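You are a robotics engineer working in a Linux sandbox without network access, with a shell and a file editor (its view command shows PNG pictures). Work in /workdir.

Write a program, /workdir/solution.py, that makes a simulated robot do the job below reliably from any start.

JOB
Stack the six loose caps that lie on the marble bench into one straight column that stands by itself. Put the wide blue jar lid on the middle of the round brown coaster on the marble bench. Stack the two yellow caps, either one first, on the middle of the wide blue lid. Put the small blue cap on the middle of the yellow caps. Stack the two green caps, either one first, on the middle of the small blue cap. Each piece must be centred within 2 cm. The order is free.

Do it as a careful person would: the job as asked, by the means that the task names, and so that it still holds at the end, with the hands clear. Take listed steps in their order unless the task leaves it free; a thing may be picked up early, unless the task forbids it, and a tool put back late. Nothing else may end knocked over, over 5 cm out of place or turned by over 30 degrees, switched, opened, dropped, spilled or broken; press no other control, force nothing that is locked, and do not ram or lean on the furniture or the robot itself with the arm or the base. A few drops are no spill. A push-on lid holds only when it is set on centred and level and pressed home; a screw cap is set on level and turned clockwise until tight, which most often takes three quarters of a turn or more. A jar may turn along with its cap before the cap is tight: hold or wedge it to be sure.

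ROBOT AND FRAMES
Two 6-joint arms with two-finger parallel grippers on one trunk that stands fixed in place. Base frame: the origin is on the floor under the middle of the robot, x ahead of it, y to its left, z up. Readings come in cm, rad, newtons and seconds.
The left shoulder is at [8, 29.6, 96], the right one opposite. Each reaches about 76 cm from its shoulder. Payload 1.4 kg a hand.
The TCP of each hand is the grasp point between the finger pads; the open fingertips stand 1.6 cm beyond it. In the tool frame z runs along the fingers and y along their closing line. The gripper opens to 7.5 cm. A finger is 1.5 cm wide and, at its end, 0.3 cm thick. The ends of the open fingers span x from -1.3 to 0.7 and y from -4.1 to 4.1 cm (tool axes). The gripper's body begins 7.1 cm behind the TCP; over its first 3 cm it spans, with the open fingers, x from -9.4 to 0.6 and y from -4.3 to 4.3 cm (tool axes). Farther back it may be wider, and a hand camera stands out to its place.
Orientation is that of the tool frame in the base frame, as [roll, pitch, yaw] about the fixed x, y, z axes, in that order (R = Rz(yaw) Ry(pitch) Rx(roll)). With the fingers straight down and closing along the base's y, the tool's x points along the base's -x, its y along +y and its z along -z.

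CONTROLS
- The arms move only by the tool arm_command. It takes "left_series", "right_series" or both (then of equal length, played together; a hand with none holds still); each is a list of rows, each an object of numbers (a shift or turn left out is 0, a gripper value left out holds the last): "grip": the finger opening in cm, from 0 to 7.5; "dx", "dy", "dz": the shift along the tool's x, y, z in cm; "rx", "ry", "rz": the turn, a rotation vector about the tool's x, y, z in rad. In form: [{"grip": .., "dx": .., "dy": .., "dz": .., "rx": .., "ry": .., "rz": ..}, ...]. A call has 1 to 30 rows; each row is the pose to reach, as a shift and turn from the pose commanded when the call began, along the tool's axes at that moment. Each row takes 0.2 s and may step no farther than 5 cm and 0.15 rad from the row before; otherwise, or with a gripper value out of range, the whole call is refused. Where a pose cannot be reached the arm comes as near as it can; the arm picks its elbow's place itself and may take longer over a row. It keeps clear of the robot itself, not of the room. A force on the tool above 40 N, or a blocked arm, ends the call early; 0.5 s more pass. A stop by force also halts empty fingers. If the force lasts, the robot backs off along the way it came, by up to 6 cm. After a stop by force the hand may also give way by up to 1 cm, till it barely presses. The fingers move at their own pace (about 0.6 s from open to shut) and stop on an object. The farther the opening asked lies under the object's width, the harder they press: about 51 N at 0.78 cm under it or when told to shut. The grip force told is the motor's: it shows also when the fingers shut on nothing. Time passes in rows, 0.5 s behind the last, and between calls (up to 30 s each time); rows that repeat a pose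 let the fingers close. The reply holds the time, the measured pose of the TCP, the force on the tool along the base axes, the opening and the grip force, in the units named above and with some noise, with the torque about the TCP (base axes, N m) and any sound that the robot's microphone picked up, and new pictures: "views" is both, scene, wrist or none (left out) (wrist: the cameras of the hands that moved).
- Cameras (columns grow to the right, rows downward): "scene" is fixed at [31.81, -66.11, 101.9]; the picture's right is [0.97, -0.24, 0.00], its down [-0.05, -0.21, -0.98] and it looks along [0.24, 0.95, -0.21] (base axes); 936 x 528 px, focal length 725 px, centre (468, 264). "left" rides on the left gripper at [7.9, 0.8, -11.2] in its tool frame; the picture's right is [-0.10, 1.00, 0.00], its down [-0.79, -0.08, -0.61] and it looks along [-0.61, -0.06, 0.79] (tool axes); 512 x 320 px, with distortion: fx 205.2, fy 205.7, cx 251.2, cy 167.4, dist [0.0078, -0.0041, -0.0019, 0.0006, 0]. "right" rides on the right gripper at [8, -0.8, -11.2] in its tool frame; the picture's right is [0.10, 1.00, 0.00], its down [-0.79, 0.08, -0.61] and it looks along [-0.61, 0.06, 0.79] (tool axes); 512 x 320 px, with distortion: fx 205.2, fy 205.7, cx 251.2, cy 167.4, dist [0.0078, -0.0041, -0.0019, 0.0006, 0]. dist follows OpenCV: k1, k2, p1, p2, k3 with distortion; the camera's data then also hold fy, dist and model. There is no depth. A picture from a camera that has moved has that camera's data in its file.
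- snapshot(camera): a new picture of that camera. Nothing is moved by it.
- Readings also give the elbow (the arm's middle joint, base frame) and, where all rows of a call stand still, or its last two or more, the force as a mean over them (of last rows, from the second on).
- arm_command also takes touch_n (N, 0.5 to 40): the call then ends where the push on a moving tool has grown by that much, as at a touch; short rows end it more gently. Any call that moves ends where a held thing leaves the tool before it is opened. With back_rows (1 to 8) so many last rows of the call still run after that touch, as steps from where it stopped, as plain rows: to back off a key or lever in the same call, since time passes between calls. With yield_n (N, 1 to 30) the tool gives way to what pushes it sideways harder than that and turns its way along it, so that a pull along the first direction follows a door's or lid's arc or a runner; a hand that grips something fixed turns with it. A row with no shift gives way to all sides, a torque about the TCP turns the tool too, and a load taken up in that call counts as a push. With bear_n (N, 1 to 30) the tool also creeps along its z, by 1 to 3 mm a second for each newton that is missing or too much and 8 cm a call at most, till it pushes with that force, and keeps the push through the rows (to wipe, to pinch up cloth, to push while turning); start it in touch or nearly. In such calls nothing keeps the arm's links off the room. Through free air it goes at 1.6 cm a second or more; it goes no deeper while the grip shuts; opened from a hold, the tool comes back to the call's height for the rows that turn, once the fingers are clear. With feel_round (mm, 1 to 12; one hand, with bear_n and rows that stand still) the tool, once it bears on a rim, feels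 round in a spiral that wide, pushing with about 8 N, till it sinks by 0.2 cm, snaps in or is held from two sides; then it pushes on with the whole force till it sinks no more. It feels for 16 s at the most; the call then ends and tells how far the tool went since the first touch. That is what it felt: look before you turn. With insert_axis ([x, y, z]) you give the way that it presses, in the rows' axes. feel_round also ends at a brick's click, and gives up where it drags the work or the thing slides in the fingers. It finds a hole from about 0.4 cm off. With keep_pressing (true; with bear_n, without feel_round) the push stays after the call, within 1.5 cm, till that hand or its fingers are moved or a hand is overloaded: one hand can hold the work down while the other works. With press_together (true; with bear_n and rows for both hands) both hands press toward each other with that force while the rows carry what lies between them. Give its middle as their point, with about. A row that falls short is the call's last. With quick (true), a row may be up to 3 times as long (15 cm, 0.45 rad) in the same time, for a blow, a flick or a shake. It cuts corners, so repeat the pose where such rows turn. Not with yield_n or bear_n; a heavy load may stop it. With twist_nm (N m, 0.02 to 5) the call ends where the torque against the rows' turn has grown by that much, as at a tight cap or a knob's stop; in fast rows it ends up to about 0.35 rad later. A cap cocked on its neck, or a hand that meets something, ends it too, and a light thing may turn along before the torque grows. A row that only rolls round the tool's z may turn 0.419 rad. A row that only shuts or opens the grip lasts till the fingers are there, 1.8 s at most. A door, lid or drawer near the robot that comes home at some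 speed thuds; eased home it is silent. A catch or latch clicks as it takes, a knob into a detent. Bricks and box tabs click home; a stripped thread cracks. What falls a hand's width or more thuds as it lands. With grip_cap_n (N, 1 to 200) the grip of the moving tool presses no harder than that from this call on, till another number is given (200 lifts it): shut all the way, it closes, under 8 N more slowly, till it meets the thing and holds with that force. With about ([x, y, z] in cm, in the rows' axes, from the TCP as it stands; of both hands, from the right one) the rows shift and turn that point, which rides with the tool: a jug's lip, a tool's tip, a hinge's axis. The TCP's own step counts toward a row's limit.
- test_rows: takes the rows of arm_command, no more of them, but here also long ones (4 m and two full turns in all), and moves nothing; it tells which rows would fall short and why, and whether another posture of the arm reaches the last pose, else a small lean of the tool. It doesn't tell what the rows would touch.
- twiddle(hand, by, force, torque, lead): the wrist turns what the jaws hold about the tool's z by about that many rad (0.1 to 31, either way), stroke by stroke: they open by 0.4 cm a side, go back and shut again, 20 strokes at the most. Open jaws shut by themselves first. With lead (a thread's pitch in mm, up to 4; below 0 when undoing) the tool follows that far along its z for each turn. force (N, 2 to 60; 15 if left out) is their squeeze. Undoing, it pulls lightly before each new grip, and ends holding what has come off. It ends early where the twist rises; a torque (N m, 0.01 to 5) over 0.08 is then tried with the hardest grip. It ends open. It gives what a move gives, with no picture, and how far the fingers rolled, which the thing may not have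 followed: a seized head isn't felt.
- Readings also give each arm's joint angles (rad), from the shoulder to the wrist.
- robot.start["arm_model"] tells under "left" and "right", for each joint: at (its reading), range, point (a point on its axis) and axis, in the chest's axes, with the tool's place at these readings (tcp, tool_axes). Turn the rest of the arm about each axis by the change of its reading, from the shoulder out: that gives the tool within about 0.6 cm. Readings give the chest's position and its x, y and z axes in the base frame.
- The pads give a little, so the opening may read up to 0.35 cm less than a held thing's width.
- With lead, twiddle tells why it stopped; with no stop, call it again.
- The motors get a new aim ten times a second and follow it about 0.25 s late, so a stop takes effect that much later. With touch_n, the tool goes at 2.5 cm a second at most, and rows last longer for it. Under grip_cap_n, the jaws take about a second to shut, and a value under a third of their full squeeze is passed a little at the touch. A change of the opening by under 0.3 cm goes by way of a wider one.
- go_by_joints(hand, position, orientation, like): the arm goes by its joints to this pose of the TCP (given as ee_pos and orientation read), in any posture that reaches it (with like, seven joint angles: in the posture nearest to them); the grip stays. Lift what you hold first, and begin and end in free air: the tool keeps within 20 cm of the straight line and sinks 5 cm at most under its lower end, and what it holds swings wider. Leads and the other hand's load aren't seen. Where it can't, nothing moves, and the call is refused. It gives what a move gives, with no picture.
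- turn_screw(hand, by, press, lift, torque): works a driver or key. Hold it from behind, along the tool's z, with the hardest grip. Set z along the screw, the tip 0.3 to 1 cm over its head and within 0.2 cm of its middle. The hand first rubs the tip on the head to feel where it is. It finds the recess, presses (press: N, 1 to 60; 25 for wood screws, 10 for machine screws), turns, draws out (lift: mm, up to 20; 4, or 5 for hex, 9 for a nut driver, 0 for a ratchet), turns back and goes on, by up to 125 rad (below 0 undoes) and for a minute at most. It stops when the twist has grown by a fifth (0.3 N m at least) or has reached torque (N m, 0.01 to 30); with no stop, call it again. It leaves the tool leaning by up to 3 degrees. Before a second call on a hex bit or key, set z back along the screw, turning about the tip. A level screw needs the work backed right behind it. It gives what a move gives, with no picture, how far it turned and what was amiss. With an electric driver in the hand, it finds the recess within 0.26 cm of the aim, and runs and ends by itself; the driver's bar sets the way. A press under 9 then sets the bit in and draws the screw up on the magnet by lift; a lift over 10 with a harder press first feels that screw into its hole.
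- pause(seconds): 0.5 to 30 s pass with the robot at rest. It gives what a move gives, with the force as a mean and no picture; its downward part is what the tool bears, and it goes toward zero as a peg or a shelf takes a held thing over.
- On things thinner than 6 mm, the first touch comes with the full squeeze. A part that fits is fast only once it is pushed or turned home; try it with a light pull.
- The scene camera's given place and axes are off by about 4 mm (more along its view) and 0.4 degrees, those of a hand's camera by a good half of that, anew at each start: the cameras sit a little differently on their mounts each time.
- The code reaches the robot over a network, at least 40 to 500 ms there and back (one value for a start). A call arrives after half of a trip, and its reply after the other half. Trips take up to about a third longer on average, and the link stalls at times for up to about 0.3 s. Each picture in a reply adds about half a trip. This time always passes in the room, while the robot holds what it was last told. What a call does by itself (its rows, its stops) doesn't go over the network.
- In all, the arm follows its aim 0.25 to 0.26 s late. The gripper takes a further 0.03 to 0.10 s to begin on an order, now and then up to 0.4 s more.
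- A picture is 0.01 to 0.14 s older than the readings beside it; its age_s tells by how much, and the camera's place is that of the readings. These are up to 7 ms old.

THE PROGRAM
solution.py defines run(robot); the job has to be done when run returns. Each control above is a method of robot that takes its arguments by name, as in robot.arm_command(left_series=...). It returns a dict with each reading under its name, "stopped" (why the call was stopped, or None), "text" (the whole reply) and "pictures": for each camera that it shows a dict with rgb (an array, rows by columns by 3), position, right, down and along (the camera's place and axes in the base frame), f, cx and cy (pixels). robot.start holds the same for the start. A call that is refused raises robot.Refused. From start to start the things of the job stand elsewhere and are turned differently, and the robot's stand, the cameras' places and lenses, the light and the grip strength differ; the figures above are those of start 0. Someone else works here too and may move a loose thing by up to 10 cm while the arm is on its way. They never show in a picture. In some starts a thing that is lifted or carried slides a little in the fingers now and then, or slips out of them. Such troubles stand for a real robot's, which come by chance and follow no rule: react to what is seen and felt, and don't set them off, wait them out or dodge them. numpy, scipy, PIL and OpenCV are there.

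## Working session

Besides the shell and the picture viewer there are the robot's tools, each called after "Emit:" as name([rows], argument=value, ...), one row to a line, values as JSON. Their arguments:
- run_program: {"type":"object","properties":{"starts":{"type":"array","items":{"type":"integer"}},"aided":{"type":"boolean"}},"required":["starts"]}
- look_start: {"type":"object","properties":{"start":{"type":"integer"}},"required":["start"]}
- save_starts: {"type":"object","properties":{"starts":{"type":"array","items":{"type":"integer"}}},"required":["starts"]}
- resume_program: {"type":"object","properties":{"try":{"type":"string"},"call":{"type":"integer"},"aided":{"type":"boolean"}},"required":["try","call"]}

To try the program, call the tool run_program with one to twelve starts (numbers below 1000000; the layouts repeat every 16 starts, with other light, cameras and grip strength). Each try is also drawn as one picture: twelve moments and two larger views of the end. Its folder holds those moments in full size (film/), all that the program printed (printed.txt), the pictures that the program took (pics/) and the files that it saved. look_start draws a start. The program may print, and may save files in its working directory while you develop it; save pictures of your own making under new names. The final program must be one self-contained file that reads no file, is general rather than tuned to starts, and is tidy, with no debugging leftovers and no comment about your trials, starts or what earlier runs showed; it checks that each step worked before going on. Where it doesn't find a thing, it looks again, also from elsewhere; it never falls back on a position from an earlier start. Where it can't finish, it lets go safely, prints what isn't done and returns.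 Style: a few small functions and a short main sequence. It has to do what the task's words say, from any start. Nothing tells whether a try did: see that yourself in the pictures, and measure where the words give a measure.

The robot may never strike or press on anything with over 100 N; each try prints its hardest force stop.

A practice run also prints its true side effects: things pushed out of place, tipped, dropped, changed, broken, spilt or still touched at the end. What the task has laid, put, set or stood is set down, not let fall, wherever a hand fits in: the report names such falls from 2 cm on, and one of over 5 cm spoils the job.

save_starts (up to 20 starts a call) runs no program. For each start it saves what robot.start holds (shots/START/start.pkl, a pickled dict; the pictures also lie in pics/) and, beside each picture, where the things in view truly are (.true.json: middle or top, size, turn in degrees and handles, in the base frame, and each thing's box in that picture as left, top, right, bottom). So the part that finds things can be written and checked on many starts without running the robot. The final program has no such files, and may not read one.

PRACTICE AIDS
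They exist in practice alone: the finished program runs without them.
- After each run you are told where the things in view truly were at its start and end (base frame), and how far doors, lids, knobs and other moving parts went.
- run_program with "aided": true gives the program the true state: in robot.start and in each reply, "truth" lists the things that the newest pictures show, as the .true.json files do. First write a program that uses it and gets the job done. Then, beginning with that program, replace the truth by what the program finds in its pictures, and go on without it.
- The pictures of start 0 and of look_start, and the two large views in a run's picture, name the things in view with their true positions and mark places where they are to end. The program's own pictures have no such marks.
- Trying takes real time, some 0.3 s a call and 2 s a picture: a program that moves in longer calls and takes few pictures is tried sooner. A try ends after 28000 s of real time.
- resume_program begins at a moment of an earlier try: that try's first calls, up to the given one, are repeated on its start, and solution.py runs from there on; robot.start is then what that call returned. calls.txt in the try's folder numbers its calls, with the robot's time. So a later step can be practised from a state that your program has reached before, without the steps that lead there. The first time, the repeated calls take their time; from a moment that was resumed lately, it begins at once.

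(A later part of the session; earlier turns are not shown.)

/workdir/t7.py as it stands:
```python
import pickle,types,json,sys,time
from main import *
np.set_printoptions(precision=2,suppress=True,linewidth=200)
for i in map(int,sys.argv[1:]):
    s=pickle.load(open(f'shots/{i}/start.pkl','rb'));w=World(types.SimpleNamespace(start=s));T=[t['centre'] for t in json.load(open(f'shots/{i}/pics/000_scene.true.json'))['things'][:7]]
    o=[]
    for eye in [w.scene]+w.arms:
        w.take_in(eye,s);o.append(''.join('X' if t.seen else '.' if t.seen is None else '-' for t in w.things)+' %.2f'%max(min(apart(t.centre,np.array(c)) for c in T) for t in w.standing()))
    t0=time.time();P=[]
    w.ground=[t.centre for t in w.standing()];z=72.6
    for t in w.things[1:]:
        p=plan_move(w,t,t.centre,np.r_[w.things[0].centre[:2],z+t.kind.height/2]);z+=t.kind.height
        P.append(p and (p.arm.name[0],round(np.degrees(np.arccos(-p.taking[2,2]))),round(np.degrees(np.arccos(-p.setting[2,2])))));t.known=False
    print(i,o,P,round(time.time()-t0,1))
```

View /workdir/v/a.png

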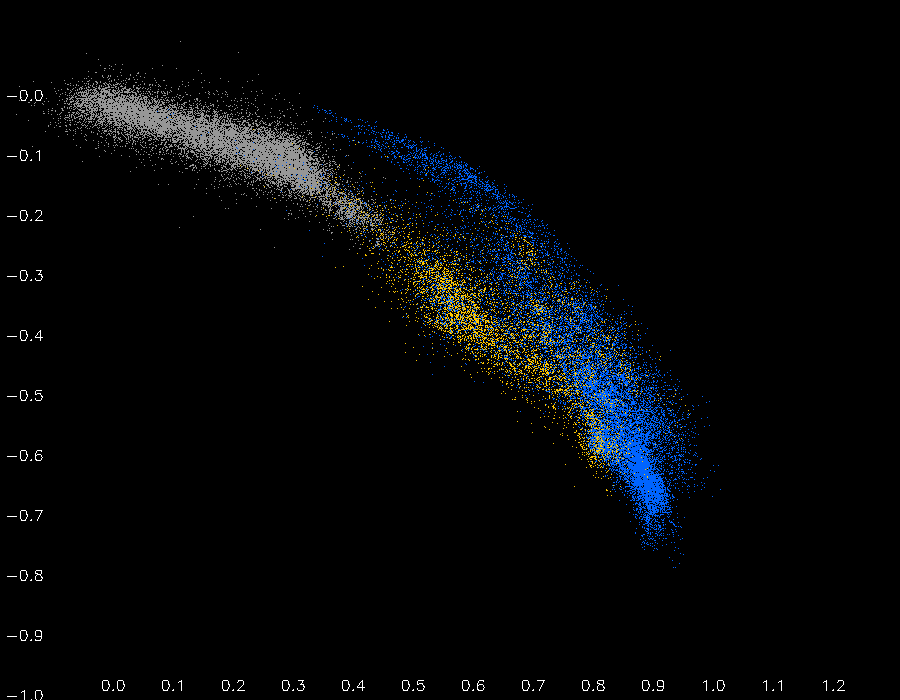

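```bash
cd /workdir && wc -l main.py dev.py t7.py && cat main.py
```

```text
  800 main.py
   51 dev.py
   14 t7.py
  865 total
"""Stack the six caps into one column on the coaster.

Every piece is a cylinder whose silhouette is fitted in the pictures. One Kalman filter holds the
pieces' places together with the errors of the cameras and arms, so that each look from close by
corrects the hand against the piece it works on. Lengths are in cm, angles in rad.
"""
from collections import namedtuple
from functools import partial

import cv2
import numpy as np
from scipy.spatial.transform import Rotation

Kind = namedtuple("Kind", "name colour radius height bevel bare")  # bare: height left free under the fingertips
COASTER = Kind("coaster", "cork", 5.0, 0.6, 0.05, 0.0)
LID = Kind("wide blue lid", "blue", 3.29, 2.6, 0.2, 1.0)
YELLOW = Kind("yellow cap", "yellow", 1.61, 1.3, 0.2, 0.27)
BLUE = Kind("small blue cap", "blue", 1.61, 1.3, 0.2, 0.27)
GREEN = Kind("green cap", "green", 1.36, 1.1, 0.2, 0.22)
COLUMN = [COASTER, LID, YELLOW, YELLOW, BLUE, GREEN, GREEN]
BENCH = 72.0
UP = np.array([0.0, 0.0, 1.0])
DOWNWARD = np.diag([-1.0, 1.0, -1.0])  # tool axes with the fingers straight down

OPEN = 7.5
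GRIP_FORCE = 20
PAD = np.array([0.2, 0.0, 1.25])  # the point between the fingertips that a piece's axis passes through
TIP = np.array([0.6, 0.0, 1.57])  # the lowest corner of a leaning fingertip
FINGER_EDGE = np.array([[-1.59, 0.02, 0.3], [-0.46, 0.02, 1.57], [0.6, 0.03, 1.57], [0.6, 0.3, 1.57], [0.7, 0.61, -0.6]])
JOINT_PLAY = np.array([0.003, 0.013, 0.007, 0.005, 0.002, 0.002])  # how far friction holds each joint behind its aim


class Mishap(Exception):
    """A step did not work out; the main loop looks again and starts the piece anew."""


# Geometry

def unit(v):
    return v / np.linalg.norm(v, axis=-1, keepdims=True)


def ramp(x, low, high):
    return np.clip((x - low) / (high - low), 0, 1)


def turn(vector):
    return cv2.Rodrigues(np.array(vector, float))[0]


def frame(axes, position):
    pose = np.eye(4)
    pose[:3, :3], pose[:3, 3] = axes, position
    return pose


def shifted(pose, by):
    return frame(pose[:3, :3], pose[:3, 3] + by)


def apply(pose, points):
    return points @ pose[:3, :3].T + pose[:3, 3]


def local(pose, points):
    return (points - pose[:3, 3]) @ pose[:3, :3]


def gap(start, end):
    """Shift and rotation vector, in base axes, that lead from one pose to another."""
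    return np.r_[end[:3, 3] - start[:3, 3], Rotation.from_matrix(end[:3, :3] @ start[:3, :3].T).as_rotvec()]


def leaning(heading, tilt):
    """Tool axes with the fingers closing level and leaning from straight down towards the heading."""
    return turn([0, 0, heading]) @ turn([0, -tilt, 0]) @ DOWNWARD


def apart(a, b):
    return float(np.hypot(*(a - b)[:2]))


def block(near, far, steps):
    """Points that fill the space between two rectangles, each given as (x0, x1, y0, y1, z)."""
    return np.array([(x, y, z) for x0, x1, y0, y1, z in np.linspace(near, far, steps)
                     for x in np.linspace(x0, x1, 3) for y in np.linspace(y0, y1, 3)])


def fingers(width):
    y = width / 2
    finger = block((-0.5, 0.6, y, y + 0.3, 1.57), (-6.0, 0.9, y, y + 2.0, -6.0), 10)
    return [finger, finger * [1, -1, 1]]


PALM = block((-9.4, 0.9, -4.5, 4.5, -6.0), (-9.4, 0.9, -4.5, 4.5, -10.0), 3)
WRIST = block((-7.5, -1.3, -3, 3, -10.0), (-8.0, -0.8, -3.5, 3.5, -26.0), 9)
CAMERA_BOOM = block((-1.5, 1.5, -1.2, 1.2, -12.0), (5.0, 8.0, -1.2, 1.2, -12.0), 3)
CAMERA_BODY = block((-1.2, 1.2, -1.2, 1.2, -0.2), (-1.2, 1.2, -1.2, 1.2, -2.6), 3)  # in the camera's axes


# Pictures

def camera_pose(picture):
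    axes = np.transpose([picture[k] for k in ("right", "down", "along")])
    return frame(Rotation.from_matrix(axes).as_matrix(), picture["position"])


class View:
    """A picture with its camera, and for each colour a map of how well the pixels match it."""

    def __init__(self, picture):
        self.rgb = picture["rgb"].astype(np.float32)
        self.pose = camera_pose(picture)
        self.focal = np.array([picture["f"], picture.get("fy", picture["f"])])
        self.middle = np.array([picture["cx"], picture["cy"]]) - 0.5
        self.dist = np.array(picture.get("dist", np.zeros(5)), float)
        log = np.log(cv2.GaussianBlur(self.rgb, (0, 0), 0.8) + 6)
        red, blue, light = log[..., 0] - log[..., 1], log[..., 2] - log[..., 1], log.max(2)
        marble = (abs(red - 0.13) < 0.12) & (abs(blue + 0.42) < 0.2) & (light > 4.3)
        if marble.sum() < 100:
            raise Mishap("the bench is not in view")
        red, blue, light = (x - np.median(x[marble]) for x in (red, blue, light))
        self.match = {
            "yellow": ramp(-blue, 0.25, 0.55) * ramp(red, 0.36, 0.28) * ramp(red, -0.1, -0.03) * ramp(light, -1.3, -1.0),
            "green": ramp(-red - 0.3 * abs(blue), 0.1, 0.3) * ramp(blue, 0.5, 0.35),
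            "blue": ramp(blue, 0.42, 0.55) * ramp(-red, 0.18, 0.32),
            "cork": ramp(red + 0.33 * blue, 0.02, 0.08) * ramp(red, 0.4, 0.3) * ramp(abs(blue + 0.1), 0.45, 0.35) * ramp(light, -1.2, -0.9),
            "dark": ramp(-light, 0.3, 0.9)}

    def project(self, points):
        points = local(self.pose, np.reshape(points, (-1, 3)))
        x, y = (points[:, :2] / np.maximum(points[:, 2:], 0.5)).T
        k1, k2, p1, p2, _ = self.dist
        r2 = np.minimum(x * x + y * y, 4)
        grow = 1 + k1 * r2 + k2 * r2 * r2
        bent = np.c_[x * grow + 2 * p1 * x * y + p2 * (r2 + 2 * x * x), y * grow + p1 * (r2 + 2 * y * y) + 2 * p2 * x * y]
        return bent * self.focal + self.middle

    def ray(self, pixel):
        flat = cv2.undistortPoints(((pixel - self.middle) / self.focal).reshape(1, 1, 2), np.eye(3), self.dist)
        return unit(self.pose[:3, :3] @ np.r_[flat.ravel(), 1])

    def depth(self, point):
        return local(self.pose, point)[2]

    def cover(self, bodies, margin=0):
        """Mask of the pixels behind convex bodies, each given by its points."""
        mask = np.zeros(self.rgb.shape[:2], np.uint8)
        for points in bodies:
            if local(self.pose, points)[:, 2].min() > 1:
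                cv2.fillConvexPoly(mask, cv2.convexHull(np.int32(16 * self.project(points))), 1, shift=4)
        return cv2.dilate(mask, cv2.getStructuringElement(cv2.MORPH_ELLIPSE, (2 * margin + 1,) * 2)).astype(np.float32)


def sample(image, pixels):
    pixels = np.atleast_3d(pixels.T).T.astype(np.float32) if pixels.ndim == 2 else pixels.astype(np.float32)
    return cv2.remap(image, pixels[..., 0], pixels[..., 1], cv2.INTER_LINEAR, borderMode=cv2.BORDER_REPLICATE)


def cylinder(kind, up=UP):
    """Points on the rims of a piece, as offsets from its centre."""
    side = unit(np.cross(up, [1, 0, 0]))
    angle = np.linspace(0, 2 * np.pi, 72, endpoint=False)[:, None]
    ring = np.cos(angle) * side + np.sin(angle) * np.cross(up, side)
    r, h, b = kind.radius, kind.height / 2, kind.bevel
    return np.vstack([ring * x + up * z for x, z in ((r, -h), (r, h - b), (r - 0.3 * b, h - 0.3 * b), (r - b, h))])


def silhouette(body, view, centre):
    """Evenly spaced points on a convex body's outline in the picture, and its outward normals there."""
    pixels = view.project(centre + body)
    hull = cv2.convexHull(pixels.astype(np.float32), returnPoints=False)[:, 0]
    hull = np.r_[hull, hull[0]]
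    along = np.r_[0, np.cumsum(np.linalg.norm(np.diff(pixels[hull], axis=0), axis=1))]
    points = centre + np.column_stack([np.interp(np.arange(64) * along[-1] / 64, along, c) for c in body[hull].T])
    pixels = view.project(points)
    tangent = unit(np.roll(pixels, -1, 0) - np.roll(pixels, 1, 0) + 1e-9)
    return points, np.c_[tangent[:, 1], -tangent[:, 0]]


def fingertips(width, view, offset):
    """Points on the outlines of both fingertips, in tool axes, and the outward normals in the picture."""
    points, normals = [], []
    for side in (1, -1):
        corners = (FINGER_EDGE + [0, width / 2, 0]) * [1, side, 1] + offset
        for a, b, count in zip(corners, corners[1:], (6, 8, 5, 12)):
            dx, dy = unit(view.project(b) - view.project(a))[0]
            points += [a + share * (b - a) for share in np.linspace(0.15, 0.85, count)]
            normals += [(side * dy, -side * dx)] * count
    return np.array(points), np.array(normals)


def edges(view, colour, pixels, normals, reach):
    """Along each normal: how many pixels out the colour ends, and how clearly."""
    steps = np.arange(-reach - 3, reach + 3.01, 0.5)
    match = sample(view.match[colour], pixels[:, None] + steps[:, None] * normals[:, None])
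    total = np.c_[np.zeros(len(match)), np.cumsum(match, 1)]
    drop = (total[:, 6:-7] - total[:, :-13] - total[:, 13:] + total[:, 7:-6]) / 6
    best = np.argmax(drop * (1 - 0.3 * (steps[6:-6] / reach) ** 2), 1)
    shift, across = steps[6:-6][best], np.arange(-2.5, 2.51, 0.5)
    for _ in range(2):
        rgb = sample(view.rgb, pixels[:, None] + (shift[:, None] + across)[..., None] * normals[:, None])
        outer = rgb[:, -2:].mean(1, keepdims=True)
        contrast = rgb[:, :2].mean(1, keepdims=True) - outer
        inside = ((rgb - outer) * contrast).sum(2) / ((contrast ** 2).sum(2) + 1)
        shift = shift + np.clip(0.5 * np.clip(inside, 0, 1).sum(1) - 2.75, -1, 1)
    return shift, drop[np.arange(len(best)), best]


Fit = namedtuple("Fit", "centre information visible agreeing")


def fit(view, colour, outline, guess, spread, hidden):
    """Shift a model until its outline lies on the picture's edges."""
    centre, prior = np.array(guess, float), np.diag(np.ones(3) / np.square(spread))
    for reach in (6, 4, 3):
        points, normals = outline(view, centre)
        pixels = view.project(points)
        shift, clarity = edges(view, colour, pixels, normals, reach)
        visible = (sample(hidden, pixels)[0] < 0.5) & (pixels > 4).all(1) & (pixels < np.array(hidden.shape[::-1]) - 5).all(1)
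        slope = np.column_stack([((view.project(points + 0.01 * axis) - pixels) * normals).sum(1) / 0.01 for axis in np.eye(3)])
        step = np.zeros(3)
        for scale in np.geomspace(reach, 1.0, 6):
            weight = visible * ramp(clarity, 0.15, 0.5) / (1 + ((shift - slope @ step) / scale) ** 2) ** 2
            information = slope.T * weight @ slope
            step = np.linalg.solve(information + prior, slope.T * weight @ shift + prior @ (guess - centre))
        centre = centre + step
    return Fit(centre, information, visible.mean(), (weight > 0.15).sum() / max(visible.sum(), 1))


def snap(view, colour, body, centre, hidden, reach):
    """Move a body across the line of sight, by up to reach pixels, to where it best covers its colour."""
    pixels = view.project(centre + body)
    low = np.floor(pixels.min(0)).astype(int) - 5
    size = np.ceil(pixels.max(0)).astype(int) + 6 - low
    inside = cv2.fillConvexPoly(np.zeros(size[::-1], np.float32), cv2.convexHull(np.int32(16 * (pixels - low))), 1, shift=4)
    pattern = 2 * inside - cv2.dilate(inside, np.ones((9, 9)))
    score = (view.match[colour] - 0.4) * (1 - hidden)
    window = cv2.warpAffine(score, np.c_[np.eye(2), reach - low].astype(float), tuple((size + 2 * reach).tolist()))
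    best = np.array(cv2.minMaxLoc(cv2.matchTemplate(window, pattern, cv2.TM_CCORR))[3]) - reach
    return centre + view.pose[:3, :2] @ (best / view.focal * view.depth(centre))


def find(view, kind, guess, spread, hidden, reach, up=UP):
    body = cylinder(kind, up)
    return fit(view, kind.colour, partial(silhouette, body), snap(view, kind.colour, body, guess, hidden, reach), spread, hidden)


# Cameras and arms

class Eye:
    """A camera whose true pose is off its readings by a turn, a shift, and a shift that changes with its slant."""

    def __init__(self, name, state, slot):
        self.name, self.state, self.slot = name, state, slot
        self.mount, self.reading, self.looked_from = np.eye(4), np.eye(4), None
        self.load = None

    def pose(self, errors=None):
        spin, shift, lever = (self.state[self.slot] if errors is None else errors).reshape(3, 3)
        axes = self.reading[:3, :3]
        return frame(axes @ turn(spin), self.reading[:3, 3] + shift + (axes - DOWNWARD) @ lever)

    def read(self, reply):
        self.reading = camera_pose(reply["pictures"][self.name])

    def occluders(self):
        return []


Load = namedtuple("Load", "thing centre up")  # a held piece, in tool axes


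class Arm(Eye):
    """One arm: its kinematics, and straight moves that make up for the friction in its joints."""

    def __init__(self, name, state, slot, robot):
        super().__init__(name, state, slot)
        self.robot, model = robot, robot.start["arm_model"][name]
        chest = frame(np.transpose(robot.start["chest axes"]), robot.start["chest position"])
        self.used = np.flatnonzero(np.linalg.norm(model["axis"], axis=1) > 0.5)
        self.axes = unit(np.array(model["axis"])[self.used] @ chest[:3, :3].T)
        self.pivots = apply(chest, np.array(model["point"])[self.used])
        self.zero, self.limits = np.array(model["at"])[self.used], np.array(model["range"])[self.used]
        self.tool = frame(Rotation.from_matrix(chest[:3, :3] @ np.transpose(model["tool_axes"])).as_matrix(), apply(chest, np.array(model["tcp"])))
        self.read(robot.start)
        self.aim, self.parked = self.joints, False
        self.mount = np.linalg.inv(self.reading) @ camera_pose(robot.start["pictures"][name])

    def read(self, reply):
        self.joints = np.array(reply[f"{self.name}_joint angles"])[self.used]
        self.width = reply[f"{self.name}_grip_width"]
        self.reading = self.forward(self.joints)[0]

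    def occluders(self):
        return [apply(self.pose(), part) for part in fingers(self.width) + [PALM]]

    def bulk(self):
        """Points, in tool axes, on the parts of the hand other than the fingers."""
        return np.vstack([PALM, WRIST, CAMERA_BOOM, apply(self.mount, CAMERA_BODY)])

    def heading(self, point):
        return np.arctan2(*(point - self.pivots[0])[1::-1])

    def forward(self, joints):
        """The tool's pose as it would be read at these joint angles, and its Jacobian."""
        pose, lines = np.eye(4), []
        for axis, pivot, angle in zip(self.axes, self.pivots, joints - self.zero):
            lines.append((pose[:3, :3] @ axis, apply(pose, pivot)))
            rotation = turn(axis * angle)
            pose = pose @ frame(rotation, pivot - rotation @ pivot)
        pose = pose @ self.tool
        axes, pivots = np.transpose(lines, (1, 0, 2))
        return pose, np.vstack([np.cross(axes, pose[:3, 3] - pivots).T, axes.T])

    def inverse(self, reading, joints, least_elbow=0.33):
        """Joint angles near the given ones for this reading, with the elbow still bent, and whether they get there."""
        low, high = self.limits[:, 0] + 0.03, self.limits[:, 1] - 0.03
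        low[2] = least_elbow
        for _ in range(15):
            now, jacobian = self.forward(joints)
            error = gap(now, reading)
< truncated lines 328-476 >
...eturn centre, 0.02
            if base.known and base.kind.radius > kind.radius and apart(centre, base.centre) < base.kind.radius:
                return centre, 0.5

    def search(self, eye, view, thing):
        """Look for a thing all over the bench, among the patches of its colour that nothing else accounts for."""
        kind, hits = thing.kind, []
        taken = view.cover([t.body() for t in self.standing() if t.kind.colour == kind.colour and t.seen is not False], 3)
        patches = (cv2.GaussianBlur(view.match[kind.colour], (0, 0), 1) > 0.5) & (taken == 0)
        _, _, stats, middles = cv2.connectedComponentsWithStats(patches.astype(np.uint8))
        for area, pixel in zip(stats[1:, 4], middles[1:]):
            centre, vertical = self.resting_place(view, kind, pixel)
            if area < 20 or view.ray(pixel)[2] > -0.2 or not (25 < centre[0] < 90 and abs(centre[1]) < 50):
                continue
            whole = view.cover([centre + cylinder(kind)]).sum()
            if 0.3 * whole < area < 2.3 * whole:
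                hidden = self.hidden(eye, view, thing, centre)
                found = find(view, kind, centre, (3, 3, 0.15 + vertical), hidden, int(0.5 * np.sqrt(whole)))
                if found.visible > 0.5 and found.agreeing > 0.6:
                    hits.append((found.agreeing * found.visible, centre[2], vertical, found))
        if not hits:
            return False
        _, height, vertical, found = max(hits, key=lambda hit: hit[0])
        before = thing.centre
        self.put(thing, np.r_[found.centre[:2], height], 4, vertical)
        self.update(eye, view, thing, found)
        if thing is self.column[0]:
            for rider in self.column[1:]:
                self.put(rider, rider.centre + thing.centre - before, 0.7, 0.05)
                rider.seen = self.track(eye, view, rider)
        elif thing in self.column:
            del self.column[self.column.index(thing):]
        return True

    def follow_load(self, arm, view):
        """Measure how the held piece sits between the fingers now."""
        thing, centre, up = arm.load
        pose = arm.pose()
        hidden = view.cover([t.body() for t in self.standing() if t.kind.colour == thing.kind.colour], 1)
        found = find(view, thing.kind, apply(pose, centre), 0.5, hidden, 12, pose[:3, :3] @ up)
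        if found.agreeing < 0.4:
            raise Mishap(f"the {thing.kind.name} does not sit right between the fingers")
        arm.load = Load(thing, local(pose, found.centre), up)

    def take_in(self, eye, reply):
        eye.read(reply)
        if eye.looked_from is not None and eye is not self.scene:
            way = gap(eye.looked_from, eye.reading)
            far = np.linalg.norm(way[:3]) + 25 * np.linalg.norm(way[3:])
            self.cov[eye.slot, eye.slot] += np.repeat([0.001 + 0.00015 * far, 0.04 + 0.004 * far, 0], 3) ** 2
        eye.looked_from = eye.reading
        view = View(reply["pictures"][eye.name])
        view.pose = eye.pose() @ eye.mount
        if eye.load:
            self.follow_load(eye, view)
        held = [arm.load.thing for arm in self.arms if arm.load]
        things = sorted((t for t in self.things if t not in held), key=lambda t: (t.kind.colour != "blue", -t.kind.radius))
        for thing in things:
            thing.seen = None
        for thing in things:
            thing.seen = thing.known and self.track(eye, view, thing)
        for thing in things:
            if thing.seen is False:
                thing.seen = self.search(eye, view, thing)

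    def look(self, *eyes):
        """Take a picture with each of these cameras; gives the things that one of them found."""
        seen = set()
        for eye in eyes:
            self.take_in(eye, self.robot.snapshot(camera=eye.name))
            seen |= {thing for thing in self.standing() if thing.seen}
        return seen


# Planning

def bottom(thing):
    return thing.top - thing.kind.height


def opening(kind):
    return min(OPEN, 2 * kind.radius + 2.4)


def grasp_pose(kind, centre, axes):
    """The tool's pose that takes a piece at this place by its sides, with the fingertips clear of what it lies on."""
    return frame(axes, centre - np.r_[(axes @ PAD)[:2], (axes @ TIP)[2] + kind.height / 2 - kind.bare])


def clearance(points, things):
    """Least distance from the points to the bench or the things, each taken as solid down to the bench."""
    gaps = [np.maximum(points[:, 2] - t.top, np.hypot(*(points - t.centre)[:, :2].T) - t.kind.radius).min() for t in things]
    return min(gaps + [points[:, 2].min() - BENCH])


def travel_height(world, arm, axes):
    """The height of the tool at which the hand and its load pass over everything."""
    points = [arm.bulk(), *fingers(OPEN)] + ([arm.load.centre + cylinder(arm.load.thing.kind, arm.load.up)] if arm.load else [])
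    return max([BENCH + LID.height] + [t.top for t in world.standing()]) + 2.0 - (np.vstack(points) @ axes[2]).min()


def stance(world, arm, thing, centre, tilt):
    """Tool axes with this tilt in which the arm can hold the thing at this place without touching another, or None."""
    others = [t for t in world.standing() if t is not thing]
    for swing in np.radians([0, 12, -12, 25, -25, 40, -40, 55, -55]):
        axes = leaning(arm.heading(centre) + swing, tilt)
        pose = grasp_pose(thing.kind, centre, axes)
        if (clearance(apply(pose, arm.bulk()), others) > 0.9
                and clearance(apply(pose, np.vstack(fingers(opening(thing.kind)))), others) > 0.15):
            rise = max(3, travel_height(world, arm, axes) - pose[2, 3])
            return axes if arm.reaches(pose) and arm.reaches(shifted(pose, rise * UP)) else None
    return None


Plan = namedtuple("Plan", "arm taking setting")


def plan_move(world, thing, source, target):
    """The arm and the least tilt with which a piece can be taken from one place and set down at another."""
    for tilt in np.radians(np.arange(22, 65, 3)):
        for arm in sorted(world.arms, key=lambda arm: (arm.parked, apart(arm.pivots[0], target))):
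            setting = stance(world, arm, thing, target, tilt)
            for less in np.radians([0, 3, 6, 9]) if setting is not None else []:
                taking = stance(world, arm, thing, source, tilt - less)
                if taking is not None:
                    return Plan(arm, taking, setting)
    return None


def free_spots(world, thing):
    """Places on the bench with room around them, nearest to the thing first."""
    ground = cv2.convexHull(np.float32(world.ground)[:, :2].copy())
    (x0, y0), (x1, y1) = ground.min((0, 1)), ground.max((0, 1))
    spots = [np.array([x, y, BENCH + thing.kind.height / 2]) for x in np.arange(x0, x1, 3) for y in np.arange(y0, y1, 3)
             if cv2.pointPolygonTest(ground, (float(x), float(y)), False) >= 0]
    spots = [s for s in spots if all(apart(s, t.centre) > t.kind.radius + thing.kind.radius + 3.5 for t in world.standing())]
    return sorted(spots, key=lambda s: apart(s, thing.centre))


def column_place(world, kind):
    """Where the centre of the next piece belongs."""
    below = world.column[1:] or world.column
    return np.r_[np.mean([t.centre[:2] for t in below], 0), world.column[-1].top + kind.height / 2]


# Motions

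def travel(world, arm, pose):
    """Rise above everything, cross over, and come down to the pose."""
    for other in world.arms:
        if other is not arm and not other.parked:
            park(world, other)
    cross(world, arm, pose)


def cross(world, arm, pose):
    now = arm.pose()
    height = max(travel_height(world, arm, now[:3, :3]), travel_height(world, arm, pose[:3, :3]))
    if now[2, 3] < height - 0.5:
        arm.move(shifted(now, (height - now[2, 3]) * UP), stride=1.5)
    arm.move(shifted(pose, max(0, height - pose[2, 3]) * UP))
    if pose[2, 3] < height - 0.5:
        arm.move(pose, stride=1.5)


def park(world, arm):
    place = arm.pivots[0] * [1, 1.2, 0] + [27, 0, 101]
    cross(world, arm, frame(leaning(arm.heading(place), 0.35), place))
    arm.fix_aim()
    arm.parked = True


def overlook(world, arm, point, height, tilt):
    """Bring the hand's camera to where it looks down on the bench around a point."""
    heading = arm.heading(point)
    reach = np.clip(apart(point, arm.pivots[0]) - 13, 30, 50)
    place = arm.pivots[0] * [1, 1, 0] + [reach * np.cos(heading), reach * np.sin(heading), BENCH + height]
    travel(world, arm, frame(leaning(heading, tilt), place))


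def calibrate(world, arm):
    """Find the camera's true mount from the fingertips, and the arm's errors from two looks at the bench."""
    known = [t.centre for t in world.standing()]
    replies, fits = [], []
    for height, tilt in ((19, 0.3), (14, 0.75)):
        overlook(world, arm, np.mean(known, 0) if known else np.array([55.0, 0, 0]), height, tilt)
        replies.append(world.robot.snapshot(camera=arm.name))
    for reply in replies + [world.robot.start]:
        view = View(reply["pictures"][arm.name])
        view.pose = arm.mount
        outline = partial(fingertips, reply[f"{arm.name}_grip_width"])
        fits.append(fit(view, "dark", outline, np.zeros(3), 1.0, view.cover([])))
    best = max(fits, key=lambda found: found.agreeing)
    if best.agreeing > 0.6:
        arm.mount = shifted(arm.mount, -best.centre)
    for reply in replies:
        world.take_in(arm, reply)


def close_in(world, arm, thing, goal, heights):
    """Come down over the goal in stages, looking at the thing and correcting the hand at each."""
    for height in heights:
        for _ in range(4):
            before = goal()
            arm.settle(shifted(before, height * UP), within=0.2, tries=2)
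            if thing not in world.look(arm) or apart(before[:3, 3], goal()[:3, 3]) > 1.5:
                raise Mishap(f"the {thing.kind.name} is not where it was")
            miss = arm.miss(shifted(goal(), height * UP))
            if np.hypot(*miss[:2]) < 0.2 + 0.05 * height and abs(miss[2]) < 0.13 + 0.2 * height:
                break
        else:
            if np.abs(miss).max() > 0.4:
                raise Mishap(f"the hand does not line up with the {thing.kind.name}")


def confirm(world, arm, thing):
    """Make sure that nothing was moved while the arm was on its way."""
    before = {t: t.centre for t in world.standing()}
    if thing not in world.look(arm, world.scene):
        raise Mishap(f"the {thing.kind.name} is not where it was")
    for other, place in before.items():
        if apart(other.centre, place) > 2:
            raise Mishap(f"the {other.kind.name} has been moved")


def pick_up(world, arm, thing, axes):
    kind = thing.kind

    def goal():
        return grasp_pose(kind, thing.centre, axes)
    travel(world, arm, shifted(goal(), max(4, travel_height(world, arm, axes) - goal()[2, 3]) * UP))
    arm.grip(opening(kind))
    confirm(world, arm, thing)
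    close_in(world, arm, thing, goal, (kind.height - kind.bare + 0.8, 0))
    pose = arm.pose()
    arm.grip(0)
    if abs(arm.width - 2 * kind.radius + 0.1) > 0.45:
        raise Mishap(f"the fingers closed to {arm.width} cm and not on the {kind.name}")
    arm.load, thing.known = Load(thing, local(pose, thing.centre) * [1, 0, 1], unit(pose[2, :3] * [1, 0, 1])), False
    arm.move(shifted(pose, 2.5 * UP), stride=0.8)
    world.look(arm)


def set_down(world, arm, axes, place, landmark):
    """Set the held piece down with its centre at place(), which is measured against the landmark."""
    thing = arm.load.thing

    def goal():
        slant = np.hypot(*(axes @ arm.load.up)[:2])
        return frame(axes, place() + slant * thing.kind.radius * 0.7 * UP - axes @ arm.load.centre)
    travel(world, arm, shifted(goal(), max(3, travel_height(world, arm, axes) - goal()[2, 3]) * UP))
    if landmark:
        confirm(world, arm, landmark)
        close_in(world, arm, landmark, goal, (1.5, 0.5))
    else:
        arm.settle(shifted(goal(), 1.5 * UP))
        world.look(arm)
    for _ in range(3):
        arm.move(shifted(goal(), -0.05 * UP), stride=0.3)
        if arm.miss(goal())[2] > -0.12:
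            break
    world.put(thing, np.r_[apply(arm.pose(), arm.load.centre)[:2], place()[2]], 0.5, 0.05)
    arm.load = None
    arm.grip(opening(thing.kind))
    arm.move(shifted(arm.pose(), 2.0 * UP), stride=0.8)
    arm.move(shifted(arm.pose(), 2.0 * UP - 4 * unit(axes[:, 2] * [1, 1, 0])), stride=1.5)


def recover(world):
    """After a mishap: lift the hands clear, with a piece still held set down first, and look afresh."""
    for arm in world.arms:
        if not arm.parked:
            arm.load = None
            arm.grip(OPEN)
            park(world, arm)
    world.look(world.scene)


def check_column(world, arm):
    """Keep as the column those pieces that are seen to stand centred on one another."""
    seen = world.look(arm, world.scene)
    for level, (below, piece) in enumerate(zip(world.column, world.column[1:]), 1):
        if piece not in seen or apart(piece.centre, below.centre) > min(1.2, 0.45 * below.kind.radius):
            del world.column[level:]
            raise Mishap(f"the {piece.kind.name} does not stand centred on the {below.kind.name}")


def add_piece(world, kind):
    """Bring a piece of this kind onto the column, or to where the other arm can take it there."""
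    loose = sorted((t for t in world.standing() if t.kind is kind and t not in world.column), key=lambda t: -t.top)
    if not loose or not world.column[0].known:
        raise Mishap(f"no {kind.name} is in sight")
    place = partial(column_place, world, kind)
    for thing in loose:
        plan = plan_move(world, thing, thing.centre, place())
        if plan:
            pick_up(world, plan.arm, thing, plan.taking)
            set_down(world, plan.arm, plan.setting, place, world.column[-1])
            world.column.append(thing)
            return check_column(world, plan.arm)
    thing = loose[0]
    for spot in free_spots(world, thing)[:12]:
        plan = plan_move(world, thing, spot, place()) and plan_move(world, thing, thing.centre, spot)
        if plan:
            pick_up(world, plan.arm, thing, plan.taking)
            set_down(world, plan.arm, plan.setting, spot.copy, None)
            return world.look(plan.arm, world.scene)
    raise Mishap(f"the {kind.name} is out of reach")


def run(robot):
    world = World(robot)
    world.take_in(world.scene, robot.start)
    for arm in world.arms:
        park(world, arm)
    for arm in world.arms:
        calibrate(world, arm)
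    world.ground = [t.centre for t in world.standing()]
    for _ in range(12):
        try:
            add_piece(world, COLUMN[len(world.column)])
        except Mishap as mishap:
            print(f"{mishap}; looking again")
            recover(world)
        if len(world.column) == len(COLUMN):
            break
    for arm in world.arms:
        if not arm.parked:
            park(world, arm)
    print("Done." if len(world.column) == len(COLUMN) else "Not done.")
```

```bash
cd /workdir && cat dev.py && cat t7.py && cat dbg.py && cat tools.py
```

```text
# ---- development harness ----
import pickle, time, traceback
np.set_printoptions(precision=2, suppress=True, linewidth=200)
_run = run
DEV = dict(log=[], n=0, out=[], truth=None, t=0)
def say(*a): DEV['out'].append(' '.join(str(x) for x in a))
class Logger:
    def __init__(s, robot): s.r = robot; s.start = robot.start; s.Refused = robot.Refused
    def __getattr__(s, name):
        f = getattr(s.r, name)
        def call(**k):
            r = f(**k); DEV['n'] += 1; DEV['log'].append((name, k, r)); DEV['t'] = r.get('time_s')
            if r.get('truth') and r.get('pictures'): DEV['truth'] = r['truth']
            if r.get('stopped') or 'sound' in r.get('text', ''): say('  !!', DEV['n'], name, r.get('stopped'), [l for l in r['text'].split('\n') if 'sound' in l])
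            return r
        return call
def _wrap(cls, name, before=None, after=None):
    f = getattr(cls, name) if cls else globals()[name]
    def g(*a, **k):
        if before: before(*a, **k)
        try: r = f(*a, **k)
        except Mishap as m:
            if name == 'add_piece': say('MISHAP', DEV['n'], m)
            raise
        if after: after(r, *a, **k)
        return r
    setattr(cls, name, g) if cls else globals().__setitem__(name, g)
def _short(t): return {'coaster': 'C', 'wide blue lid': 'L', 'yellow cap': 'Y', 'small blue cap': 'B', 'green cap': 'G'}[t.kind.name]
def _after_look(r, w, eye, reply):
    s = ''.join(_short(t) if t.seen else '.' if t.seen is None else _short(t).lower() for t in w.things)
    ld = '' if not eye.load else f'load {eye.load.centre} pitch {np.degrees(np.arctan2(eye.load.up[0], -eye.load.up[2])):.0f} w {eye.width}'
    tr = ''
    if eye.load and reply.get('truth'):
        c = apply(eye.pose(), eye.load.centre); T = min((t for t in reply['truth'] if t['name'] == 'lid'), key=lambda t: np.linalg.norm(c - t['centre']))
        tr = f"est-true {c - T['centre']} tilt {T['tilt']}"
    say(f"  look#{DEV['n']} {eye.name} {s} at {eye.pose()[:3, 3] if eye.name != 'scene' else ''} {ld} {tr}")
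_wrap(World, 'take_in', after=_after_look)
_wrap(Arm, 'move', after=lambda r, a, pose, stride=2.5: stride < .75 and say(f"    mv#{DEV['n']} miss {a.miss(pose) * 10} mm"))
_wrap(Arm, 'grip', after=lambda r, a, w: say(f"    grip#{DEV['n']} {w:.1f} -> {a.width}"))
def _tilt(A): return f'tilt {np.degrees(np.arccos(-A[2, 2])):.0f}'
_wrap(None, 'pick_up', before=lambda w, a, t, A: say(f"PICK #{DEV['n']} t={DEV['t']} {t.kind.name} {t.centre} {a.name} {_tilt(A)}"))
_wrap(None, 'set_down', before=lambda w, a, A, p, *l: say(f"SET #{DEV['n']} {p()} {_tilt(A)}"), after=lambda r, w, *a: say('  map', ' '.join(f'{_short(t)}{t.centre}' for t in w.standing())))
_wrap(None, 'add_piece')
_wrap(None, 'calibrate', after=lambda r, w, a: say('CAL', a.name, np.degrees(w.state[a.slot][:3]), w.state[a.slot][3:], 'mount', a.mount[:3, 3], ' '.join(f'{_short(t)}{t.centre}' for t in w.standing())))
def run(robot):
    try: _run(Logger(robot))
    except Exception: say(traceback.format_exc()); print(traceback.format_exc())
    finally:
        open('trace.txt', 'w').write('\n'.join(DEV['out']) + '\n')
        if not getattr(robot, 'replay', 0): pickle.dump((robot.start, DEV['log']), open('log.pkl', 'wb'))
import pickle,types,json,sys,time
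from main import *
np.set_printoptions(precision=2,suppress=True,linewidth=200)
for i in map(int,sys.argv[1:]):
    s=pickle.load(open(f'shots/{i}/start.pkl','rb'));w=World(types.SimpleNamespace(start=s));T=[t['centre'] for t in json.load(open(f'shots/{i}/pics/000_scene.true.json'))['things'][:7]]
    o=[]
    for eye in [w.scene]+w.arms:
        w.take_in(eye,s);o.append(''.join('X' if t.seen else '.' if t.seen is None else '-' for t in w.things)+' %.2f'%max(min(apart(t.centre,np.array(c)) for c in T) for t in w.standing()))
    t0=time.time();P=[]
    w.ground=[t.centre for t in w.standing()];z=72.6
    for t in w.things[1:]:
        p=plan_move(w,t,t.centre,np.r_[w.things[0].centre[:2],z+t.kind.height/2]);z+=t.kind.height
        P.append(p and (p.arm.name[0],round(np.degrees(np.arccos(-p.taking[2,2]))),round(np.degrees(np.arccos(-p.setting[2,2])))));t.known=False
    print(i,o,P,round(time.time()-t0,1))
import pickle,types,json,sys,time
from main import *
from tools import montage
def maps(v):
    m=v.match;return np.uint8(np.clip(m['blue'][...,None]*[255,80,0]+m['green'][...,None]*[0,255,0]+m['yellow'][...,None]*[0,255,255]+m['cork'][...,None]*[0,0,255],0,255))
if __name__=='__main__':
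  t=[]
  for i,c in ((11,'scene'),(14,'scene'),(5,'scene'),(7,'right'),(8,'right'),(13,'left')):
    s=pickle.load(open(f'shots/{i}/start.pkl','rb'));v=View(s['pictures'][c]);sl=np.s_[208:,220:732] if c=='scene' else np.s_[:,:]
    t+=[np.uint8(v.rgb[...,::-1])[sl],maps(v)[sl]]
  montage(t,'v/a.png',4,.8)
import json,pickle,numpy as np,cv2,glob
def montage(files,out,cols=2,scale=1):
    ims=[cv2.imread(f) if isinstance(f,str) else f for f in files]
    h=max(i.shape[0] for i in ims);w=max(i.shape[1] for i in ims)
    rows=(len(ims)+cols-1)//cols
    M=np.zeros((rows*h,cols*w,3),np.uint8)
    for k,i in enumerate(ims): M[k//cols*h:k//cols*h+i.shape[0],k%cols*w:k%cols*w+i.shape[1]]=i
    if scale!=1: M=cv2.resize(M,None,fx=scale,fy=scale,interpolation=cv2.INTER_AREA if scale<1 else cv2.INTER_CUBIC)
    cv2.imwrite(out,M)
```

```bash
cd /workdir && sed -n 322,480p main.py
```

```text
            error = gap(now, reading)
            if np.abs(error * [1, 1, 1, 30, 30, 30]).max() < 0.003:
                return joints, True
            step = np.linalg.lstsq(jacobian, error, rcond=None)[0]
            joints = np.clip(joints + step / max(1, np.abs(step).max() / 0.5), low, high)
        return joints, False

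    def reading_for(self, pose):
        spin, shift, lever = self.state[self.slot].reshape(3, 3)
        axes = pose[:3, :3] @ turn(-spin)
        return frame(axes, pose[:3, 3] - shift - (axes - DOWNWARD) @ lever)

    def reaches(self, pose):
        return self.inverse(self.reading_for(pose), self.zero, least_elbow=0.55)[1]

    def send(self, rows, **options):
        reply = self.robot.arm_command(**{f"{self.name}_series": rows}, **options)
        self.read(reply)
        if reply["stopped"]:
            self.aim = self.joints
            raise Mishap(f"the {self.name} arm stopped: {reply['stopped']}")

    def move(self, pose, stride=2.5):
        """Go straight to a true pose. Each joint is aimed beyond its path by its play, in the way it turns."""
        start, aimed = self.reading, self.forward(self.aim)[0]
        way = gap(start, self.reading_for(pose))
        count = int(np.clip(1.6 * max(np.linalg.norm(way[:3]) / stride, np.linalg.norm(way[3:]) / 0.1) + 2, 3, 30))
        joints, lead, rows = self.joints, self.aim - self.joints, []
        low, high = np.minimum(-JOINT_PLAY, lead), np.maximum(JOINT_PLAY, lead)
        for share in np.sin(np.arange(1, count + 1) * np.pi / 2 / count) ** 2:
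            ahead = self.inverse(frame(turn(share * way[3:]) @ start[:3, :3], start[:3, 3] + share * way[:3]), joints)[0]
            joints, lead = ahead, np.clip(lead + 20 * (ahead - joints), low, high)
            row = gap(aimed, self.forward(joints + lead)[0]).reshape(2, 3) @ aimed[:3, :3]
            rows.append(dict(zip(("dx", "dy", "dz", "rx", "ry", "rz"), row.ravel().tolist())))
        self.aim, self.parked = joints + lead, False
        self.send(rows)

    def miss(self, pose):
        return gap(self.pose(), pose)[:3]

    def settle(self, pose, within=0.15, tries=4):
        """Creep to a true pose, and try again while the readings show that it was missed."""
        for _ in range(tries):
            self.move(pose, stride=0.7)
            if np.abs(self.miss(pose)).max() < within:
                break

    def grip(self, width):
        self.send([{"grip": float(width)}] * 2, grip_cap_n=GRIP_FORCE)

    def fix_aim(self):
        """Command the present pose outright, in free air, so that the aim is known again."""
        like = np.zeros(7)
        like[self.used] = self.aim = self.joints
        orientation = Rotation.from_matrix(self.reading[:3, :3]).as_euler("xyz")
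        self.read(self.robot.go_by_joints(hand=self.name, position=self.reading[:3, 3].tolist(), orientation=orientation.tolist(), like=like.tolist()))


# What is where

class Thing:
    def __init__(self, kind, state, slot):
        self.kind, self.state, self.slot = kind, state, slot
        self.known = False  # it has a place on the map
        self.seen = None  # in the last picture: found, missed, or (None) hidden

    @property
    def centre(self):
        return self.state[self.slot].copy()

    @property
    def top(self):
        return self.centre[2] + self.kind.height / 2

    def body(self):
        return self.centre + cylinder(self.kind)


class World:
    """The map of the things and the errors of the three cameras, kept in one Kalman filter."""

    def __init__(self, robot):
        self.robot, self.state = robot, np.zeros(27 + 3 * len(COLUMN))
        self.scene = Eye("scene", self.state, np.arange(9))
        self.arms = [Arm(name, self.state, np.arange(9) + start, robot) for name, start in (("left", 9), ("right", 18))]
        self.things = [Thing(kind, self.state, np.arange(3) + 27 + 3 * i) for i, kind in enumerate(COLUMN)]
        self.cov = np.diag(np.repeat([0.007, 0.5, 0] + [0.05, 0.6, 1.5] * 2 + [1] * len(COLUMN), 3) ** 2)
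        self.column = self.things[:1]
        self.ground = []  # places where things have lain, and so on the bench

    def standing(self):
        return [thing for thing in self.things if thing.known]

    def put(self, thing, centre, across, vertical):
        self.state[thing.slot], thing.known = centre, True
        self.cov[thing.slot, :] = self.cov[:, thing.slot] = 0
        self.cov[thing.slot, thing.slot] = np.square([across, across, vertical])

    def expect(self, eye, thing):
        """The thing's centre in the camera's axes, and how that changes with the state."""
        def measure(values):
            return local(eye.pose(values[:9]) @ eye.mount, values[9:])
        slots = np.r_[eye.slot, thing.slot]
        values, slope = self.state[slots], np.zeros((3, len(self.state)))
        expected = measure(values)
        slope[:, slots] = np.transpose([(measure(values + 1e-4 * e) - expected) / 1e-4 for e in np.eye(12)])
        return expected, slope

    def update(self, eye, view, thing, found):
        """Take a fit into the filter unless it contradicts it."""
        measured, axes = local(view.pose, found.centre), view.pose[:3, :3]
        pixel = measured[2] / view.focal[0]
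        noise = np.linalg.inv(axes.T @ found.information @ axes + 1e-3 * np.eye(3)) + (0.4 * pixel + 0.02) ** 2 * np.eye(3)
        noise += np.outer(measured, measured) * (0.012 + 0.3 * pixel / thing.kind.radius) ** 2
        expected, slope = self.expect(eye, thing)
        total, surprise = slope @ self.cov @ slope.T + noise, measured - expected
        if surprise @ np.linalg.solve(total, surprise) > 25:
            return False
        gain = self.cov @ slope.T @ np.linalg.inv(total)
        self.state += gain @ surprise
        self.cov -= gain @ total @ gain.T
        view.pose = eye.pose() @ eye.mount
        return True

    def hidden(self, eye, view, thing, centre):
        """Mask of what the hand and the other things cover or could be mistaken for."""
        distance = np.linalg.norm(local(view.pose, centre))
        others = [t.body() for t in self.standing() if t is not thing and t.seen is not False
                  and (t.kind.colour == thing.kind.colour or np.linalg.norm(local(view.pose, t.centre)) < distance)]
        loads = [apply(arm.pose(), arm.load.centre + cylinder(arm.load.thing.kind, arm.load.up)) for arm in self.arms if arm.load]
        return view.cover(others + loads + eye.occluders(), 2)

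    def track(self, eye, view, thing):
        """Look for a thing where the map has it: True if there, False if not, None if it can't be seen from here."""
        expected, slope = self.expect(eye, thing)
        if expected[2] < thing.kind.radius + 3 or (abs(expected[:2] / expected[2]) * view.focal > view.middle).any():
            return None
        doubt = np.sqrt(np.diag(slope @ self.cov @ slope.T)[:2].max()) * view.focal[0] / expected[2]
        found = find(view, thing.kind, thing.centre, 1 + expected[2] / 40, self.hidden(eye, view, thing, thing.centre), int(np.clip(3 * doubt, 4, 40)))
        if found.visible < 0.3:
            return None
        return found.agreeing > 0.5 and self.update(eye, view, thing, found)

    def resting_place(self, view, kind, pixel):
        """Where a piece seen at this pixel would lie: on the lid, on the coaster or on the bench; and the doubt in its height."""
        origin, ray = view.pose[:3, 3], view.ray(pixel)
        for base in self.column[1::-1] + [None]:
            centre = origin + ray * ((base.top if base else BENCH) + kind.height / 2 - origin[2]) / min(ray[2], -1e-3)
            if base is None:
                return centre, 0.02
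            if base.known and base.kind.radius > kind.radius and apart(centre, base.centre) < base.kind.radius:
                return centre, 0.5

    def search(self, eye, view, thing):
        """Look for a thing all over the bench, among the patches of its colour that nothing else accounts for."""
        kind, hits = thing.kind, []
        taken = view.cover([t.body() for t in self.standing() if t.kind.colour == kind.colour and t.seen is not False], 3)
        patches = (cv2.GaussianBlur(view.match[kind.colour], (0, 0), 1) > 0.5) & (taken == 0)
        _, _, stats, middles = cv2.connectedComponentsWithStats(patches.astype(np.uint8))
```

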